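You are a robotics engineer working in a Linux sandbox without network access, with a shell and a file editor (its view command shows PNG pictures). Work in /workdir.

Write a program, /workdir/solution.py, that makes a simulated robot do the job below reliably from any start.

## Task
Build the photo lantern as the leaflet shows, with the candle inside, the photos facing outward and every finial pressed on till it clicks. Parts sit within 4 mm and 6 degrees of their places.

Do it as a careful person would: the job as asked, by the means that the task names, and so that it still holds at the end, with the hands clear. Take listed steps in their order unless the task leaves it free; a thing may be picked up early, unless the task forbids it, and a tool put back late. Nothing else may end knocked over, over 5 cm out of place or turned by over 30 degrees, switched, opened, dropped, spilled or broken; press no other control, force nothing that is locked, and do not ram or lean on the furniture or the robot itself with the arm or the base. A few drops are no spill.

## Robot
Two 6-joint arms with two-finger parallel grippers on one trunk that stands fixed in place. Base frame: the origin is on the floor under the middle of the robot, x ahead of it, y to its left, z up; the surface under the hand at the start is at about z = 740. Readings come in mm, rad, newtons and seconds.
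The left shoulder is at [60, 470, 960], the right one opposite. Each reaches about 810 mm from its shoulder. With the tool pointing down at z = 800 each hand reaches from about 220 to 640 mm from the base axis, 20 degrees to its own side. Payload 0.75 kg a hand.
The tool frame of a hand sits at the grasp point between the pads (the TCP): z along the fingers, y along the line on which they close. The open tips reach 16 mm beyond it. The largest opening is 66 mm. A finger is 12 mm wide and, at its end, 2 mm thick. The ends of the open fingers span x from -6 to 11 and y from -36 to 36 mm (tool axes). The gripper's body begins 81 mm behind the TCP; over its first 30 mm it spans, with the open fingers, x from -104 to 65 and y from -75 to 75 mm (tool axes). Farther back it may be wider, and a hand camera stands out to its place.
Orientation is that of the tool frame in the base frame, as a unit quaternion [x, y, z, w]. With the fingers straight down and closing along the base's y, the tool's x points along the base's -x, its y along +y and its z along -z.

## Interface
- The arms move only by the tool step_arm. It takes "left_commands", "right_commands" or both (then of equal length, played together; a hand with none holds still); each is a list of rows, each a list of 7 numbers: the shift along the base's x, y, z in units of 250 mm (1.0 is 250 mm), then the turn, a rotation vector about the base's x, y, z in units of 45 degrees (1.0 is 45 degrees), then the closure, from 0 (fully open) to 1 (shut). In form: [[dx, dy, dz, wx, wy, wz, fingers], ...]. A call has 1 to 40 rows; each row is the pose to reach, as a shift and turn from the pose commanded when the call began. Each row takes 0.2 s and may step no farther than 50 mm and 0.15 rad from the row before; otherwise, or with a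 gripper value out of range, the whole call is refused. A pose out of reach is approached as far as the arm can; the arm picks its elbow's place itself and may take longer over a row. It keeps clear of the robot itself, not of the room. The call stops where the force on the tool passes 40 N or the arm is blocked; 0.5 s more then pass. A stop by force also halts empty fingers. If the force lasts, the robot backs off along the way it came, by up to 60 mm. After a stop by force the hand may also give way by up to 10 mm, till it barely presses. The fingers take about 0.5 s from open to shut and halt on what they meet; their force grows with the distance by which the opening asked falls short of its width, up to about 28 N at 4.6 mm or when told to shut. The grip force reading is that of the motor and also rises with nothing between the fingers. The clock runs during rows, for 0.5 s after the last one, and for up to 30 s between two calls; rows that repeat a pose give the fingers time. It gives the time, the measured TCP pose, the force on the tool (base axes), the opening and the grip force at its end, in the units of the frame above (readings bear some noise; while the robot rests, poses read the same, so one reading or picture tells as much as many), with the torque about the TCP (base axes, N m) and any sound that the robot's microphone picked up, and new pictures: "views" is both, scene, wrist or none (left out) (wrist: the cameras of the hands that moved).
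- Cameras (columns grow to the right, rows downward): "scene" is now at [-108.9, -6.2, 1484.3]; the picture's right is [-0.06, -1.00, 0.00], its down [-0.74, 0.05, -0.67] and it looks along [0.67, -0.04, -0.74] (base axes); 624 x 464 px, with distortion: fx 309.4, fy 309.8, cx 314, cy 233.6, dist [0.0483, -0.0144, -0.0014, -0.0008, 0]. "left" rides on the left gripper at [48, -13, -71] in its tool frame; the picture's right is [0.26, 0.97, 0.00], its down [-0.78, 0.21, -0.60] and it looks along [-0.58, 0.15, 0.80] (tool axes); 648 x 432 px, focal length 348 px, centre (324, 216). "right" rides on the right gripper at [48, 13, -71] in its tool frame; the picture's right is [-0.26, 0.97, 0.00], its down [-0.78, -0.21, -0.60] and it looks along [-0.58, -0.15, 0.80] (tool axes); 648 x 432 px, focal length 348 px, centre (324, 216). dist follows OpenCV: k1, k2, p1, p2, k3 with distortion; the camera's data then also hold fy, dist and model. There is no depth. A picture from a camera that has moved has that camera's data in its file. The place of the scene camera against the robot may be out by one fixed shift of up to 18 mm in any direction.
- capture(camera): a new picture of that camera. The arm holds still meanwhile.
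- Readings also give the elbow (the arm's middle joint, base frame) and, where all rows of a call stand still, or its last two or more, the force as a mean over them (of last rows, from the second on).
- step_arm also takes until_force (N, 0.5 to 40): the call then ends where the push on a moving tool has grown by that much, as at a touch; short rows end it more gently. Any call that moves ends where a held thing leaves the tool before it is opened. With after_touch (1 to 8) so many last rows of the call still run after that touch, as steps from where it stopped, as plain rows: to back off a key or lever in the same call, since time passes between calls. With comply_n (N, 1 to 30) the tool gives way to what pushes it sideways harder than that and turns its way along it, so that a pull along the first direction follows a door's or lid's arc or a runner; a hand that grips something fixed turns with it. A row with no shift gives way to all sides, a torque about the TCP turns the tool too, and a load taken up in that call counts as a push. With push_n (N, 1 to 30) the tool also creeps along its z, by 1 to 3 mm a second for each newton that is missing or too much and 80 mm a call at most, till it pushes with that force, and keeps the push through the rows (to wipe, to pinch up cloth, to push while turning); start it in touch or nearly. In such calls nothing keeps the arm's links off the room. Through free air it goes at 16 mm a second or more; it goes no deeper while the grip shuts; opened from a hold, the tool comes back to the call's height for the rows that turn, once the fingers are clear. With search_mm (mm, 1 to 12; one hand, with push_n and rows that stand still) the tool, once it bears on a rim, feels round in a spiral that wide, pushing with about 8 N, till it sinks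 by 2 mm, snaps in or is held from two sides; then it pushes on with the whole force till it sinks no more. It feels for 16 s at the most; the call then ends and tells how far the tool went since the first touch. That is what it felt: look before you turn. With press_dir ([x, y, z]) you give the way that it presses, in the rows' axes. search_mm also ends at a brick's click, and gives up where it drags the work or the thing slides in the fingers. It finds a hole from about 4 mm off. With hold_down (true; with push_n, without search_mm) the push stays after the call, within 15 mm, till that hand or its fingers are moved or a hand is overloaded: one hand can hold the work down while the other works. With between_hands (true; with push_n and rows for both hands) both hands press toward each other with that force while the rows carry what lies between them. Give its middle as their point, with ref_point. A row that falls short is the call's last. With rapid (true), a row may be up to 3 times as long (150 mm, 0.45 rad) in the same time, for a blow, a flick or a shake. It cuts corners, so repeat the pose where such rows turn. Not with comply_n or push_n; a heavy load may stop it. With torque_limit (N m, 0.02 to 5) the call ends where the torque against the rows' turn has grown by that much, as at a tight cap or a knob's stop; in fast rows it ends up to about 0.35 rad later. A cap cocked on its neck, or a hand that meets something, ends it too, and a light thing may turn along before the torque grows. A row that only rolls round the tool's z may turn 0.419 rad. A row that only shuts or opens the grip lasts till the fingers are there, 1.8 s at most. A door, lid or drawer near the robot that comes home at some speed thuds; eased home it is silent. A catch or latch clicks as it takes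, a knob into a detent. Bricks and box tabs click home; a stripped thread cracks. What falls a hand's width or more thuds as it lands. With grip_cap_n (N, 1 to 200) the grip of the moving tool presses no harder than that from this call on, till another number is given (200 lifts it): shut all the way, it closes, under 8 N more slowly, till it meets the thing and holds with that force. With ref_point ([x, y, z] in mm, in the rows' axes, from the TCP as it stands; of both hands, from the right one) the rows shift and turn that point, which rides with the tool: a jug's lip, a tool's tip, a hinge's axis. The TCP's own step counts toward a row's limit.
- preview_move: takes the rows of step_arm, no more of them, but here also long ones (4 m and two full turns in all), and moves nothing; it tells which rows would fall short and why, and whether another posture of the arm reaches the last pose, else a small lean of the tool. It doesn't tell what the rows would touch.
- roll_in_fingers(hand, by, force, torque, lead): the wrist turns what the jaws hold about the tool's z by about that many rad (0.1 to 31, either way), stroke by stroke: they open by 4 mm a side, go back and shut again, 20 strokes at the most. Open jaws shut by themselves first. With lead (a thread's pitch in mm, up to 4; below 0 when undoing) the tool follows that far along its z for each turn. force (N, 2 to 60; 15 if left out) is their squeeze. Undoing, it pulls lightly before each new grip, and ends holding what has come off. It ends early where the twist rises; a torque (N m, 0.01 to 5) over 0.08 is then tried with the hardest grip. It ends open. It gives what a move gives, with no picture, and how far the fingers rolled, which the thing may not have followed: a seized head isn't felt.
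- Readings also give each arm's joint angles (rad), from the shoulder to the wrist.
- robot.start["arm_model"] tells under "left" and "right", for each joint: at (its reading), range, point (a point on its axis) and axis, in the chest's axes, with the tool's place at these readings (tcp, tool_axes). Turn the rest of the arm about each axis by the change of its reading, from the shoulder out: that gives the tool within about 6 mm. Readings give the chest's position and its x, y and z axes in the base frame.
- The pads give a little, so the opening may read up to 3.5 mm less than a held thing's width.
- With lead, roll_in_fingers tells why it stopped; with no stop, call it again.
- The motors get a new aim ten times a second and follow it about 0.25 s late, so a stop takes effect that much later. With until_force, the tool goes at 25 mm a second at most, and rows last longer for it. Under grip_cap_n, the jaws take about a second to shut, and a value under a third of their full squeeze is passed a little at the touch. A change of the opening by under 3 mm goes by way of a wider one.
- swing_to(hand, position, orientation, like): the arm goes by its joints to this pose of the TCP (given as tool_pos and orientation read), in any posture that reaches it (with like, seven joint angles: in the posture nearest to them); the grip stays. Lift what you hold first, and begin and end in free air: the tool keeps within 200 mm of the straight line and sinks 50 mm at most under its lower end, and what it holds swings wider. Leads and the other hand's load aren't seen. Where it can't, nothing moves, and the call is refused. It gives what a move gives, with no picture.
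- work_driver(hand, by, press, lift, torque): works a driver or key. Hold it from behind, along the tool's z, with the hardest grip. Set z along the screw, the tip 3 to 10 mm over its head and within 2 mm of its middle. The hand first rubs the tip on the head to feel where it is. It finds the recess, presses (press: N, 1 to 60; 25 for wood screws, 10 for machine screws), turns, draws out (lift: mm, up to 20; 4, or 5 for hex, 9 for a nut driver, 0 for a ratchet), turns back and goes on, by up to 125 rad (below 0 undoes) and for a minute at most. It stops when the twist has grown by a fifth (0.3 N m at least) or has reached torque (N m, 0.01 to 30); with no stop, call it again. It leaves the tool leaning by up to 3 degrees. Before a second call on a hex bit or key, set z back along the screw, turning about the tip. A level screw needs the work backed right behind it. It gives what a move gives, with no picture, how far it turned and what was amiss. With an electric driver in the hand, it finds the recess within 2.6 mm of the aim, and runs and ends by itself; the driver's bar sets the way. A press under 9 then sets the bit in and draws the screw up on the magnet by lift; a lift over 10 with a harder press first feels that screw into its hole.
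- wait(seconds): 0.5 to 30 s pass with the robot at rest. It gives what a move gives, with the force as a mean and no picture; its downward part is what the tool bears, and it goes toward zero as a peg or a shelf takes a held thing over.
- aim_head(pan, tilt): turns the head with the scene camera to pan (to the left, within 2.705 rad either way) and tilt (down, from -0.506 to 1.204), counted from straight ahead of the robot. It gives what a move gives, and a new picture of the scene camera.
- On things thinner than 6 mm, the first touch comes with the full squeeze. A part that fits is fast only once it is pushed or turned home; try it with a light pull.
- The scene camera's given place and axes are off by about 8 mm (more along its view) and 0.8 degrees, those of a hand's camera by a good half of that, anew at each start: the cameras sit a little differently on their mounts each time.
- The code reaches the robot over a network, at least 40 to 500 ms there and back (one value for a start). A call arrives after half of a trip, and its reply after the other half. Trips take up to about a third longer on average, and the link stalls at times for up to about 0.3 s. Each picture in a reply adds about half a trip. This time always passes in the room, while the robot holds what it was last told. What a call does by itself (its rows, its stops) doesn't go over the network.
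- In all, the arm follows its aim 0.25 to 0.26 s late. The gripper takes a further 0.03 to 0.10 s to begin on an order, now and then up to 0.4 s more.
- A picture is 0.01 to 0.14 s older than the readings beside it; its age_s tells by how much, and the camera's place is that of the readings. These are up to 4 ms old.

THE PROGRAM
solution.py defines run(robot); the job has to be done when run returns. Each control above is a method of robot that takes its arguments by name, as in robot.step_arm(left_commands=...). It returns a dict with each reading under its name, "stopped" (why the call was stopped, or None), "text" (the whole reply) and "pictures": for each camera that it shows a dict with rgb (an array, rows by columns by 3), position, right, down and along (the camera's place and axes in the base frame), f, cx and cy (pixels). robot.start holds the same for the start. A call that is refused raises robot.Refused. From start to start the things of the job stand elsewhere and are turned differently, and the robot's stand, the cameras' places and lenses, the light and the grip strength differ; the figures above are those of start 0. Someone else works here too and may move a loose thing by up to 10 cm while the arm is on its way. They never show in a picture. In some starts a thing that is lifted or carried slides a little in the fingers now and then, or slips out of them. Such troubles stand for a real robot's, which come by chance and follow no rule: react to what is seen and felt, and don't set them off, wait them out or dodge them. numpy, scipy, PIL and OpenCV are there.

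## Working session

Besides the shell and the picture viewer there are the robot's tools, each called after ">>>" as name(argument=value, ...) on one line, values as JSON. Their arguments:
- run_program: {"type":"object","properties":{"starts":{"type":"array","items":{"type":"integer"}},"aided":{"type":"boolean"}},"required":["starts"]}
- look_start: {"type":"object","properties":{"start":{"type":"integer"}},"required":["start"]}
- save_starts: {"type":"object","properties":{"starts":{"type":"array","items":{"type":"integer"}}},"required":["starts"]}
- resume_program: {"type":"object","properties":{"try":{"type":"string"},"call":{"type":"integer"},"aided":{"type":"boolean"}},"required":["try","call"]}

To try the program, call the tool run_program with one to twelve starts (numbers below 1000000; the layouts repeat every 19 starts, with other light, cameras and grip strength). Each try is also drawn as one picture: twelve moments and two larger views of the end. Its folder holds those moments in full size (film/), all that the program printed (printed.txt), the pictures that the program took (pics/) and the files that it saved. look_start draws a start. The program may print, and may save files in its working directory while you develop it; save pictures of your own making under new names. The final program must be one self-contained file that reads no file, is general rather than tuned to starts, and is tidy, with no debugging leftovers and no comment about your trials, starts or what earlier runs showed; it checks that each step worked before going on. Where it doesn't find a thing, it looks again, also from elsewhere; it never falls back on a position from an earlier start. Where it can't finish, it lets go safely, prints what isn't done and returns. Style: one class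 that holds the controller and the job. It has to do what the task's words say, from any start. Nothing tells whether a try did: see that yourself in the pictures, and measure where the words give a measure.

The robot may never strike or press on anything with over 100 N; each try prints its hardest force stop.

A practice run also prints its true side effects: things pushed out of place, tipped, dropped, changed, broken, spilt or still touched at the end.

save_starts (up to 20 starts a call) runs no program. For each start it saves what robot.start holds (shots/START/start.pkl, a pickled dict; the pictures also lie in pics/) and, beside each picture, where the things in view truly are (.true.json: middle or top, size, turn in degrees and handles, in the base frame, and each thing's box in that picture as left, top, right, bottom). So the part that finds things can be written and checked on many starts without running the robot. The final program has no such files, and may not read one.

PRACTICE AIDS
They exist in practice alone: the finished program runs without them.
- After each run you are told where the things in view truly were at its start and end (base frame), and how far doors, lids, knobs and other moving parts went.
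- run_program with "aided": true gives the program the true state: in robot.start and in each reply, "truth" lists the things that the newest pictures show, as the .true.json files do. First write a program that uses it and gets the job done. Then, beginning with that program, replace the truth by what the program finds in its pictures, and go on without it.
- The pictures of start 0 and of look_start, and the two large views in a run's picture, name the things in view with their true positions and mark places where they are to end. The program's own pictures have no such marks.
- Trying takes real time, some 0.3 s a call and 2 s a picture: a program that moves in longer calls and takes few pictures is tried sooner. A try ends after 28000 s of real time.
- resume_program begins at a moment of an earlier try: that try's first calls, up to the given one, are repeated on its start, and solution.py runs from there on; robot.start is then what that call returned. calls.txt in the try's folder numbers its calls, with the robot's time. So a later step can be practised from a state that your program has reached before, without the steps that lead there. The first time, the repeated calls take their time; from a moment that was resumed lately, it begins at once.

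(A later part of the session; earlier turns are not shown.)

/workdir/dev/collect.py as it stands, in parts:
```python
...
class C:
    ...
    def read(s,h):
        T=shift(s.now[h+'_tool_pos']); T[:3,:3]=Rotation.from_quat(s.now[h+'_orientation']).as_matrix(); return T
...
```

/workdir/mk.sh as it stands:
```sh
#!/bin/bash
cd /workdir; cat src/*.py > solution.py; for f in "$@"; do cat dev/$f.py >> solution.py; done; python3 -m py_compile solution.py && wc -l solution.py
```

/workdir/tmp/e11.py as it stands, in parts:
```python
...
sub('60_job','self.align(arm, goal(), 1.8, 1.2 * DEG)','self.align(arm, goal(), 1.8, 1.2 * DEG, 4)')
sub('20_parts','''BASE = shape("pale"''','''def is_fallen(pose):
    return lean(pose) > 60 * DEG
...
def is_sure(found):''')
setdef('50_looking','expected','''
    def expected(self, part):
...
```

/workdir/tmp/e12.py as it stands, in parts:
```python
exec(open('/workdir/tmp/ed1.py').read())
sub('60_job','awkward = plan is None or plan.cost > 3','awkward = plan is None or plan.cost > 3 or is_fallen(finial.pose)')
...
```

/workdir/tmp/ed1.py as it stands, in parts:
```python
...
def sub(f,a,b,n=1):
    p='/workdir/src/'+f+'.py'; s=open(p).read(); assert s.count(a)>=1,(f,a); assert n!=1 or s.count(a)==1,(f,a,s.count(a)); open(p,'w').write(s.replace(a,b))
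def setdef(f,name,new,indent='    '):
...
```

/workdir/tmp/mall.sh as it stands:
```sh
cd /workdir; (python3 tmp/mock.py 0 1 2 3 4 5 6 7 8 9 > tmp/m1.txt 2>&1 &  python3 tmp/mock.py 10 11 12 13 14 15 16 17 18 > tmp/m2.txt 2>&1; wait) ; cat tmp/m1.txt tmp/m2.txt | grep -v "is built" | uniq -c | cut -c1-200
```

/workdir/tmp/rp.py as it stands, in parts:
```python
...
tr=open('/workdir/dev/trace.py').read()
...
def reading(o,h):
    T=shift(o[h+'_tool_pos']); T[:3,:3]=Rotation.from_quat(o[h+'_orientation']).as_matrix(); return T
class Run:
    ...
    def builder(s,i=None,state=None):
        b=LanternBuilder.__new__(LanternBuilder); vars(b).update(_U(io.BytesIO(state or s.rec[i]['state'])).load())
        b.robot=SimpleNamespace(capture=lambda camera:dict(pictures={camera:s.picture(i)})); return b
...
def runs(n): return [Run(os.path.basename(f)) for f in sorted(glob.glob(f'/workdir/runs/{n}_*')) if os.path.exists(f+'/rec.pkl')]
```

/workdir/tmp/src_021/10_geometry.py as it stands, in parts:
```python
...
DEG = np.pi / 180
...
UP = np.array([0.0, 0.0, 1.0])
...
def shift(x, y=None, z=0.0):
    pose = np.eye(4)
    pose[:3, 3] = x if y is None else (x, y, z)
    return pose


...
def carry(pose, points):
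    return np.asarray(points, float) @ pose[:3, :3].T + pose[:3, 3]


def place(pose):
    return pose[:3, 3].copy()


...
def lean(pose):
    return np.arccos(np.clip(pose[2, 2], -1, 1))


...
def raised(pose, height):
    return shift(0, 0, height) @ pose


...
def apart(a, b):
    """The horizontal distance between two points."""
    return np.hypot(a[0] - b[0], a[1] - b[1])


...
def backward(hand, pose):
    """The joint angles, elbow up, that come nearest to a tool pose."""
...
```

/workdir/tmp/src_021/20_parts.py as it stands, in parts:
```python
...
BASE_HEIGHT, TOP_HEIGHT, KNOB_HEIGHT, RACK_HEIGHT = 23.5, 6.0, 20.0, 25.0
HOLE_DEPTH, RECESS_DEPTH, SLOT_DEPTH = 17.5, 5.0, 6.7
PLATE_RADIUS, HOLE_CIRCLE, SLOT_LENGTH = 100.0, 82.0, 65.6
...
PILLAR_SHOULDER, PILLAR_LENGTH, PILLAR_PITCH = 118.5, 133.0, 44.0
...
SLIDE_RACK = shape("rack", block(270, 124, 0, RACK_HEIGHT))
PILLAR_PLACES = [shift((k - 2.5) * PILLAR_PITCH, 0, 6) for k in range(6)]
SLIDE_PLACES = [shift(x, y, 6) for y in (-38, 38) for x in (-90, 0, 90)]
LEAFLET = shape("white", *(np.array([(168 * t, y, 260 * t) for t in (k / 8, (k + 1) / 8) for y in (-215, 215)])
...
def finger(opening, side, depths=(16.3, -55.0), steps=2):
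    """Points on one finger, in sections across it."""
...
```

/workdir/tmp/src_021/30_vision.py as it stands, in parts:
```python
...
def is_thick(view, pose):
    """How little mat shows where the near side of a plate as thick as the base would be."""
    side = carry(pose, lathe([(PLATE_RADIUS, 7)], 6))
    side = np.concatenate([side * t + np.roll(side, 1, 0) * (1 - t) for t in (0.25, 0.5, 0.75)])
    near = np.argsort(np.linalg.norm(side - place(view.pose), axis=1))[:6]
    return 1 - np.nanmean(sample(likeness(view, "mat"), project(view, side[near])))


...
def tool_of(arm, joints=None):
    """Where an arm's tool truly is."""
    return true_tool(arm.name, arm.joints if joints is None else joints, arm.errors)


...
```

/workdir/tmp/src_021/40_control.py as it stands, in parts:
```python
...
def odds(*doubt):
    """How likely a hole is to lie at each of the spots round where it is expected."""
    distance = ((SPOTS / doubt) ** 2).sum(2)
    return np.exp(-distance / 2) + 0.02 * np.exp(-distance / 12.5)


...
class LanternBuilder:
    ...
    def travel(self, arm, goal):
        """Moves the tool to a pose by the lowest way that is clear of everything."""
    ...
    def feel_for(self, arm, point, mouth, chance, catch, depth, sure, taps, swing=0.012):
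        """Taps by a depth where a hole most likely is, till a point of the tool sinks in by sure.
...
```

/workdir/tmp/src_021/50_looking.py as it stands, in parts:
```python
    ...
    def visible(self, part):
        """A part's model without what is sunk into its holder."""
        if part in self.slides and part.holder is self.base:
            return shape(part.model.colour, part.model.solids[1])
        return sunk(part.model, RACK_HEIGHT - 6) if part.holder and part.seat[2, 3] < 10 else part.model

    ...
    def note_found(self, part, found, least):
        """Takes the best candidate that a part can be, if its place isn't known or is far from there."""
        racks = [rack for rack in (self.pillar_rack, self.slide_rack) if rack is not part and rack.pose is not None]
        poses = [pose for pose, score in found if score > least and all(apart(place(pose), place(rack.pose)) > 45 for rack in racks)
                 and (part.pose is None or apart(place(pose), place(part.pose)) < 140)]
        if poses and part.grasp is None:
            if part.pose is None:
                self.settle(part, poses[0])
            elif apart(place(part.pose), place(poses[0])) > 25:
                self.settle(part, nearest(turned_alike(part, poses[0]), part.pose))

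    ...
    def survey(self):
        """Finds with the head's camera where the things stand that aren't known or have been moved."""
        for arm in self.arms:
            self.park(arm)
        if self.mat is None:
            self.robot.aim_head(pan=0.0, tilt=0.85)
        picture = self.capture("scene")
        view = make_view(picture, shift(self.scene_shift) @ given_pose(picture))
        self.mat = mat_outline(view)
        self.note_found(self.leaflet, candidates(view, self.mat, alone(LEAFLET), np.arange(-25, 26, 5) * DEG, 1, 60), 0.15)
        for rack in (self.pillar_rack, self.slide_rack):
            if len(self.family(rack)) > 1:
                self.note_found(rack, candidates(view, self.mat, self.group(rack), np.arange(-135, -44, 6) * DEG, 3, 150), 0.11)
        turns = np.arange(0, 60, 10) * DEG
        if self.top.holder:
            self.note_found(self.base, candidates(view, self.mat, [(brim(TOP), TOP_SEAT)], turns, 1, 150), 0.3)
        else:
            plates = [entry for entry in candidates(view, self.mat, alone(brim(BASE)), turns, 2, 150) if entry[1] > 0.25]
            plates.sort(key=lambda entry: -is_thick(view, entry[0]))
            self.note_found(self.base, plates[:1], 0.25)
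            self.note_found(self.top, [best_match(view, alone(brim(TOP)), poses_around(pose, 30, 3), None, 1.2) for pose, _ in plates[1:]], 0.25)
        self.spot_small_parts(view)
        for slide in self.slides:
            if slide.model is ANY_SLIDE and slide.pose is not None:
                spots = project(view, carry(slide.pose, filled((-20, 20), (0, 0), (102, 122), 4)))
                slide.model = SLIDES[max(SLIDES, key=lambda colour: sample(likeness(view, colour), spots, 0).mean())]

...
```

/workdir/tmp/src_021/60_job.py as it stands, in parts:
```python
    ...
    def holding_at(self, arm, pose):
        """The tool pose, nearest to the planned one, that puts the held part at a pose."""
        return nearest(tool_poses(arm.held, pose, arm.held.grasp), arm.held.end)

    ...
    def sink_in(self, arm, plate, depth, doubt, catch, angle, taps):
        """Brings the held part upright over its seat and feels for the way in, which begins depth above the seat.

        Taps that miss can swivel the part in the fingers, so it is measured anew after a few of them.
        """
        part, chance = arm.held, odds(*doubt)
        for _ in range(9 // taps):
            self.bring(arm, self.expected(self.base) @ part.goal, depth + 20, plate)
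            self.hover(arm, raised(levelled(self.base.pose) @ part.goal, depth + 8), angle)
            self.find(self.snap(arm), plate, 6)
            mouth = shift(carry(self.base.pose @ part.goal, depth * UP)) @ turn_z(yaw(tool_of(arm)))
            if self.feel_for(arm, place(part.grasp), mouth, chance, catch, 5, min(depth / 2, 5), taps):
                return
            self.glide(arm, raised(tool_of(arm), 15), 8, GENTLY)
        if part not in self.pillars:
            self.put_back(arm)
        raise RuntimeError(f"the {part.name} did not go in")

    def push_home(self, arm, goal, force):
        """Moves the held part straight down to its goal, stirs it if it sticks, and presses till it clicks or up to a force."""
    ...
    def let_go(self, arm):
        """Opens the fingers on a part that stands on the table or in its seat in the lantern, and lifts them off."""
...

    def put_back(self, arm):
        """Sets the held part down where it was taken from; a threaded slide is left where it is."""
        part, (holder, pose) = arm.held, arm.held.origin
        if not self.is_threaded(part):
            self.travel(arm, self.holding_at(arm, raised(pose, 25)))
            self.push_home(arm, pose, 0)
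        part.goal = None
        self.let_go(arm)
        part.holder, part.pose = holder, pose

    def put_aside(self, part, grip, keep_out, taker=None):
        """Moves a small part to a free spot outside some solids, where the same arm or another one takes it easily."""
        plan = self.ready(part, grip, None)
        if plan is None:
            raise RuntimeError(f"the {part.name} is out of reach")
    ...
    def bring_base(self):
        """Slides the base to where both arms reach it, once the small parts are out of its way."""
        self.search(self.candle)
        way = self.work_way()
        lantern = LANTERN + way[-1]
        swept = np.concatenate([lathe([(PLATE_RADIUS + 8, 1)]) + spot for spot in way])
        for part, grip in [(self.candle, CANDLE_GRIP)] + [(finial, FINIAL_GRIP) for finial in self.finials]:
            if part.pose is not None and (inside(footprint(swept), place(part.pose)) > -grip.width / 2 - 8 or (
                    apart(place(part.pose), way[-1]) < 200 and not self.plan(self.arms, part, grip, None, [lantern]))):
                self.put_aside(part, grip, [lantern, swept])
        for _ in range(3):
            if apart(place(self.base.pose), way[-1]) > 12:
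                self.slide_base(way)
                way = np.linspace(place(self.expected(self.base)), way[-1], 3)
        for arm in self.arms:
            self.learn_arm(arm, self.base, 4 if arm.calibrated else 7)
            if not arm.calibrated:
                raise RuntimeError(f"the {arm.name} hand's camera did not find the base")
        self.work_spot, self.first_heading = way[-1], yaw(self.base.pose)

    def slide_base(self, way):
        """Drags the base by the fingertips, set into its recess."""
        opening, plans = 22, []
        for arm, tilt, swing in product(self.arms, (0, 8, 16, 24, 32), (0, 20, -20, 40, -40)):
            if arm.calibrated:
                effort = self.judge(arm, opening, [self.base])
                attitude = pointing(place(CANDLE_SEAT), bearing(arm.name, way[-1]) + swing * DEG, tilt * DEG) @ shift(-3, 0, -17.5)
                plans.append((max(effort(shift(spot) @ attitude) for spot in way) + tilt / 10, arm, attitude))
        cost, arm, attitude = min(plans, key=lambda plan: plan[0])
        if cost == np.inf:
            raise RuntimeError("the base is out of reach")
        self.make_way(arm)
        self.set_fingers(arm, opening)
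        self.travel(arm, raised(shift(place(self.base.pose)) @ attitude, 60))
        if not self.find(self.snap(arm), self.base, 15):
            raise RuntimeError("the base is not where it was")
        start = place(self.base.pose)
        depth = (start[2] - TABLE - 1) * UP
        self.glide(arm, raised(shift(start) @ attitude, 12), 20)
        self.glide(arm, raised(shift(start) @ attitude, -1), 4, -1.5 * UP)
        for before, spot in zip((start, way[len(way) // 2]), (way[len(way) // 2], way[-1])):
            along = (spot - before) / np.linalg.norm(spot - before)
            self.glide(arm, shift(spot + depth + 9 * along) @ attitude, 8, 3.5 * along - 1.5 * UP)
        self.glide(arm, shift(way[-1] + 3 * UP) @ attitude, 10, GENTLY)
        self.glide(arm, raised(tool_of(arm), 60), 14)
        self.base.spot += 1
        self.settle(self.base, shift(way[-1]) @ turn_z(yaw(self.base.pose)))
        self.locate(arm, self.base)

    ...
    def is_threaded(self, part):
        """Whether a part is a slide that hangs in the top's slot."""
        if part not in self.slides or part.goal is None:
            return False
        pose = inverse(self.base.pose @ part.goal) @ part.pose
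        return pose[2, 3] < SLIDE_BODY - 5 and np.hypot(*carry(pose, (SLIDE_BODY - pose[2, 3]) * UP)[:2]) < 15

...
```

```bash
cd /workdir && cat > tmp/q.py <<'E'
exec(open('/workdir/tmp/rp.py').read())
for R in runs('018')+runs('019')+runs('021'):
    idx=[i for i,r in enumerate(R.rec) if 'slide_base' in r['stack'] and 'locate' not in r['stack'] and 'park' not in r['stack']]
    caps=[i for i in idx if R.rec[i]['name']=='capture']
    for c in caps:
        h=R.rec[c]['k']['camera']; b=R.builder(c); arm=b.left if h=='left' else b.right
        def T(i):
            arm.joints=backward(h,shift(arm.skew)@reading(R.rec[i]['o'],h)); return tool_of(arm)
        g=[i for i in idx if c<i<c+8 and R.rec[i]['name']=='step_arm']
        tips=[min(carry(T(i),finger(22,s))[:,2].min() for s in (1,-1))-758.5 for i in g[:5]]
        q=arm.joints
        nxt=next(i for i in R.caps if i>c); tr=[e for e in R.rec[nxt]['o'].get('truth',[]) if e['name']=='lantern base']
        b2=R.builder(nxt)
        print(R.name[-2:],h,'tilt %.0f'%(180-lean(T(g[1]))/DEG),'q3 %.2f'%arm.joints[2],'tips',np.array(tips).round(1),'len %.0f'%apart(place(b.base.pose),place(b2.base.pose)),'miss',(np.array(tr[0]['centre'])-place(b2.base.pose))[:2].round() if tr else None)
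E
python3 tmp/q.py
```

```text
65 left tilt 0 q3 1.47 tips [12.1 -1.3  1.4  1.5  4.6] len 90 miss [2. 6.]
66 right tilt 24 q3 0.64 tips [8.  0.1 3.8 4.1 2.1] len 179 miss [  4. -10.]
67 right tilt 0 q3 1.06 tips [13.5 -1.   0.3  1.7  3.4] len 28 miss [14. -2.]
68 right tilt 0 q3 0.98 tips [14.6 -0.2  1.8  1.9  3.5] len 96 miss [ 8. -3.]
69 left tilt 16 q3 0.94 tips [13.9 -1.2  2.2  2.3  2.2] len 120 miss [2. 2.]
70 left tilt 0 q3 0.98 tips [13.3 -1.   0.7  1.7  3.1] len 83 miss [ 2. -4.]
71 left tilt 0 q3 1.13 tips [14.5 -1.8  1.5  1.4  4.5] len 162 miss [-1. -3.]
72 left tilt 0 q3 1.22 tips [13.8 -1.9  0.5  1.6  2.9] len 95 miss [0. 3.]
73 left tilt 0 q3 1.23 tips [14.  -1.   2.   1.9  3.3] len 66 miss [-3.  1.]
74 left tilt 1 q3 0.81 tips [14.4 -1.7  1.5  1.   5.2] len 133 miss [ 2. -3.]
75 left tilt 1 q3 0.89 tips [13.8 -1.1  1.4  3.1  3.9] len 131 miss [ 3. -6.]
81 left tilt 0 q3 1.11 tips [14.5 -1.2  2.5  3.3  3.5] len 135 miss [-11. -10.]
00 left tilt 0 q3 1.11 tips [14.  -1.9  1.9  2.6  4. ] len 147 miss [-15. -10.]
76 right tilt 16 q3 0.89 tips [11.9 -1.8  1.4  1.2  1.9] len 184 miss [7. 0.]
77 left tilt 8 q3 0.75 tips [15.2  0.6  3.8  4.7  4.9] len 193 miss [ 6. -1.]
78 left tilt 16 q3 0.65 tips [12.3 -0.9  2.   1.4  3.2] len 173 miss [ 9. -9.]
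79 right tilt 0 q3 0.90 tips [13.7 -1.9  2.6  2.4  3.3] len 99 miss [12. -3.]
80 left tilt 0 q3 0.98 tips [14.4 -0.   4.   4.5  3.4] len 95 miss [13.  3.]
82 left tilt 8 q3 0.68 tips [ 7.6 -1.2  1.2  1.1  5.1] len 138 miss [ 8. -7.]
83 right tilt 16 q3 0.93 tips [11.3 -1.9  1.4  0.9  3.6] len 173 miss [6. 2.]
84 left tilt 1 q3 1.45 tips [13.6 -1.2  1.4  1.1  2.6] len 88 miss [0. 6.]
88 left tilt 16 q3 0.92 tips [ 7.6  4.9 -0.2  2.8  4.5] len 129 miss [-3.  1.]
89 left tilt 1 q3 0.98 tips [12.7 -2.8  0.3 -0.1  3.7] len 94 miss [ 2. -1.]
90 left tilt 0 q3 1.12 tips [12.4 -1.   1.2  1.   4.2] len 165 miss [-5. -5.]
85 right tilt 24 q3 0.68 tips [14.1 -0.5  3.   3.2  2.2] len 193 miss [ 3. -8.]
86 right tilt 0 q3 1.08 tips [13.8 -0.4  0.7  1.6  3.7] len 30 miss [16.  1.]
87 right tilt 0 q3 0.98 tips [15.5 -2.6  0.6 -0.4  5. ] len 97 miss [ 3. -4.]
91 left tilt 0 q3 1.22 tips [13.9 -1.8  0.1  1.8  2.6] len 94 miss [-1.  4.]
92 left tilt 1 q3 1.21 tips [14.6 -1.2  2.   2.1  3.9] len 69 miss [-8.  1.]
93 left tilt 0 q3 0.80 tips [14.1 -1.5  1.3  1.3  5.7] len 133 miss [ 3. -7.]
94 left tilt 0 q3 0.88 tips [11.8 -1.1  2.3  2.8  3. ] len 131 miss [ 4. -6.]
95 right tilt 16 q3 0.90 tips [ 9.7 -1.2  2.1  1.7  3.4] len 185 miss [3. 1.]
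96 left tilt 8 q3 0.74 tips [14.3 -0.   4.1  4.7  4.8] len 193 miss [8. 4.]
97 left tilt 15 q3 0.64 tips [11.6 -1.5  3.9  0.2  5.9] len 174 miss [158.  -7.]
98 right tilt 1 q3 0.89 tips [13.4 -1.2  2.9  3.2  4.2] len 99 miss [11. -1.]
99 left tilt 0 q3 0.98 tips [14.6 -0.1  4.4  4.6  4.7] len 96 miss [5. 1.]
```

```bash
cd /workdir && grep -n "def bring_base" -A 24 src/60_job.py | tail -14; cat > tmp/e13.py <<'E'
exec(open('/workdir/tmp/ed1.py').read())
sub('60_job','raised(shift(start) @ attitude, -1), 4, -1.5 * UP)','raised(shift(start) @ attitude, -1), 4, -2.5 * UP)')
sub('60_job','8, 3.5 * along - 1.5 * UP)','8, 4.5 * along - 3.5 * UP)')
sub('60_job','''            if not arm.calibrated:
                raise RuntimeError(f"the {arm.name} hand's camera did not find the base")''','''            if not arm.calibrated or not self.base.seen_by:
                raise RuntimeError(f"the {arm.name} hand's camera did not find the base")''')
sub('50_looking','''        """Takes the best candidate that a part can be, if its place isn't known or is far from there."""''',
'''        """Takes the best candidate that a part can be, if its place isn't known or is far from there.

        Only the base, which may have been left behind on its way, can be farther off than someone would move a thing.
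        """''')
sub('50_looking','and (part.pose is None or apart(place(pose), place(part.pose)) < 140)]','and (part.pose is None or apart(place(pose), place(part.pose)) < (300 if part is self.base else 140))]')
sub('50_looking','''            plates.sort(key=lambda entry: -is_thick(view, entry[0]))
            self.note_found(self.base, plates[:1], 0.25)
''','''            plates.sort(key=lambda entry: -(is_thick(view, entry[0]) if self.top.pose is None or self.top.grasp is not None
                                            else apart(place(entry[0]), place(self.top.pose))))
            self.note_found(self.base, plates[:1] if len(plates) > 1 or self.top.grasp is not None else [], 0.25)
''')
setdef('60_job','put_back','''
    def put_back(self, arm):
        """Sets the held part down where it was taken from; a threaded slide is left where it is."""
        part, (holder, pose) = arm.held, arm.held.origin
        if not self.is_threaded(part):
            depth = RACK_HEIGHT - RACK_FLOOR if holder in (self.pillar_rack, self.slide_rack) else 0
            self.travel(arm, self.holding_at(arm, raised(pose, depth + 15)))
            if depth:
                self.feel_for(arm, place(part.grasp), raised(pose, depth), odds(1.5, 1.5), (1.2, 1.0), 5, 4, 12)
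            self.push_home(arm, pose, 0)
        part.goal = None
        self.let_go(arm)
        part.holder, part.pose = holder, pose
''')
sub('20_parts','HOLE_DEPTH, RECESS_DEPTH, SLOT_DEPTH = 17.5, 5.0, 6.7','HOLE_DEPTH, RECESS_DEPTH, SLOT_DEPTH, RACK_FLOOR = 17.5, 5.0, 6.7, 6.0')
sub('20_parts','* PILLAR_PITCH, 0, 6)','* PILLAR_PITCH, 0, RACK_FLOOR)')
sub('20_parts','shift(x, y, 6) for y','shift(x, y, RACK_FLOOR) for y')
sub('50_looking','RACK_HEIGHT - 6)','RACK_HEIGHT - RACK_FLOOR)')
E
python3 tmp/e13.py; for r in runs/021_*; do echo -n "${r:14}: "; grep -c "STEP set_pillar" $r/trace.txt | tr '\n' ' '; for k in "STEP set_slide" "STEP set_finial" "STEP fasten" "TROUBLE" "feel_for.*False" "feel_for.*True" "guide_slide" "put_aside" " stir" "pop"; do echo -n "$k=$(grep -c "$k" $r/trace.txt) "; done; echo; done
```

```text
279-            if apart(place(self.base.pose), way[-1]) > 12:
280-                self.slide_base(way)
281-                way = np.linspace(place(self.expected(self.base)), way[-1], 3)
282-        for arm in self.arms:
283-            self.learn_arm(arm, self.base, 4 if arm.calibrated else 7)
284-            if not arm.calibrated:
285-                raise RuntimeError(f"the {arm.name} hand's camera did not find the base")
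286-        self.work_spot, self.first_heading = way[-1], yaw(self.base.pose)
287-
288-    def slide_base(self, way):
289-        """Drags the base by the fingertips, set into its recess."""
290-        opening, plans = 22, []
291-        for arm, tilt, swing in product(self.arms, (0, 8, 16, 24, 32), (0, 20, -20, 40, -40)):
292-            if arm.calibrated:
85: 6 STEP set_slide=8 STEP set_finial=6 STEP fasten=0 TROUBLE=0 feel_for.*False=1 feel_for.*True=22 guide_slide=2 put_aside=2  stir=3 pop=0 
86: 6 STEP set_slide=8 STEP set_finial=6 STEP fasten=0 TROUBLE=0 feel_for.*False=0 feel_for.*True=22 guide_slide=2 put_aside=0  stir=2 pop=0 
87: 6 STEP set_slide=10 STEP set_finial=6 STEP fasten=0 TROUBLE=1 feel_for.*False=2 feel_for.*True=24 guide_slide=4 put_aside=2  stir=2 pop=0 
91: 6 STEP set_slide=12 STEP set_finial=7 STEP fasten=0 TROUBLE=0 feel_for.*False=0 feel_for.*True=26 guide_slide=6 put_aside=2  stir=9 pop=0 
92: 6 STEP set_slide=10 STEP set_finial=7 STEP fasten=0 TROUBLE=1 feel_for.*False=2 feel_for.*True=24 guide_slide=4 put_aside=2  stir=1 pop=0 
93: 6 STEP set_slide=10 STEP set_finial=6 STEP fasten=2 TROUBLE=0 feel_for.*False=0 feel_for.*True=24 guide_slide=4 put_aside=2  stir=0 pop=1 
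94: 6 STEP set_slide=8 STEP set_finial=7 STEP fasten=1 TROUBLE=1 feel_for.*False=1 feel_for.*True=23 guide_slide=3 put_aside=1  stir=2 pop=1 
95: 6 STEP set_slide=7 STEP set_finial=7 STEP fasten=2 TROUBLE=0 feel_for.*False=2 feel_for.*True=22 guide_slide=1 put_aside=0  stir=1 pop=1 
96: 6 STEP set_slide=8 STEP set_finial=6 STEP fasten=0 TROUBLE=0 feel_for.*False=1 feel_for.*True=23 guide_slide=3 put_aside=2  stir=2 pop=0 
97: 6 STEP set_slide=0 STEP set_finial=0 STEP fasten=0 TROUBLE=7 feel_for.*False=0 feel_for.*True=0 guide_slide=0 put_aside=2  stir=2 pop=0 
98: 6 STEP set_slide=8 STEP set_finial=6 STEP fasten=2 TROUBLE=0 feel_for.*False=4 feel_for.*True=22 guide_slide=2 put_aside=1  stir=2 pop=2 
99: 6 STEP set_slide=7 STEP set_finial=6 STEP fasten=0 TROUBLE=0 feel_for.*False=0 feel_for.*True=21 guide_slide=1 put_aside=1  stir=3 pop=0 
```

```bash
cd /workdir && ls runs/021_start99 | grep -v "^v[0-9]" ; ls runs/021_start99/film; cat runs/021_start99/printed.txt; bash tmp/mall.sh 2>&1 | grep -v SEARCH | awk '{print $2,$3}' | tr '\n' ' '; ./mk.sh trace && rm -rf tmp/src_022 && cp -r src tmp/src_022
```

```text
calls.txt
film
film.png
pics
printed.txt
rec.pkl
solution.py
trace.txt
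00_0s.png
01_46s.png
02_104s.png
03_173s.png
04_276s.png
05_442s.png
06_613s.png
07_807s.png
08_995s.png
09_1232s.png
10_1462s.png
11_1721s.png
The lantern is built.
[742/157] end real 1859 s, clock 1721.1
0 ok 1 ok 2 ok 3 ok 4 ok 5 ok 6 ok 7 ok 8 ok 9 ok 10 ok 11 ok 12 ok LIMIT [-0.4 13 ok 14 ok 15 ok 16 ok 17 ok 18 ok 2098 solution.py
```

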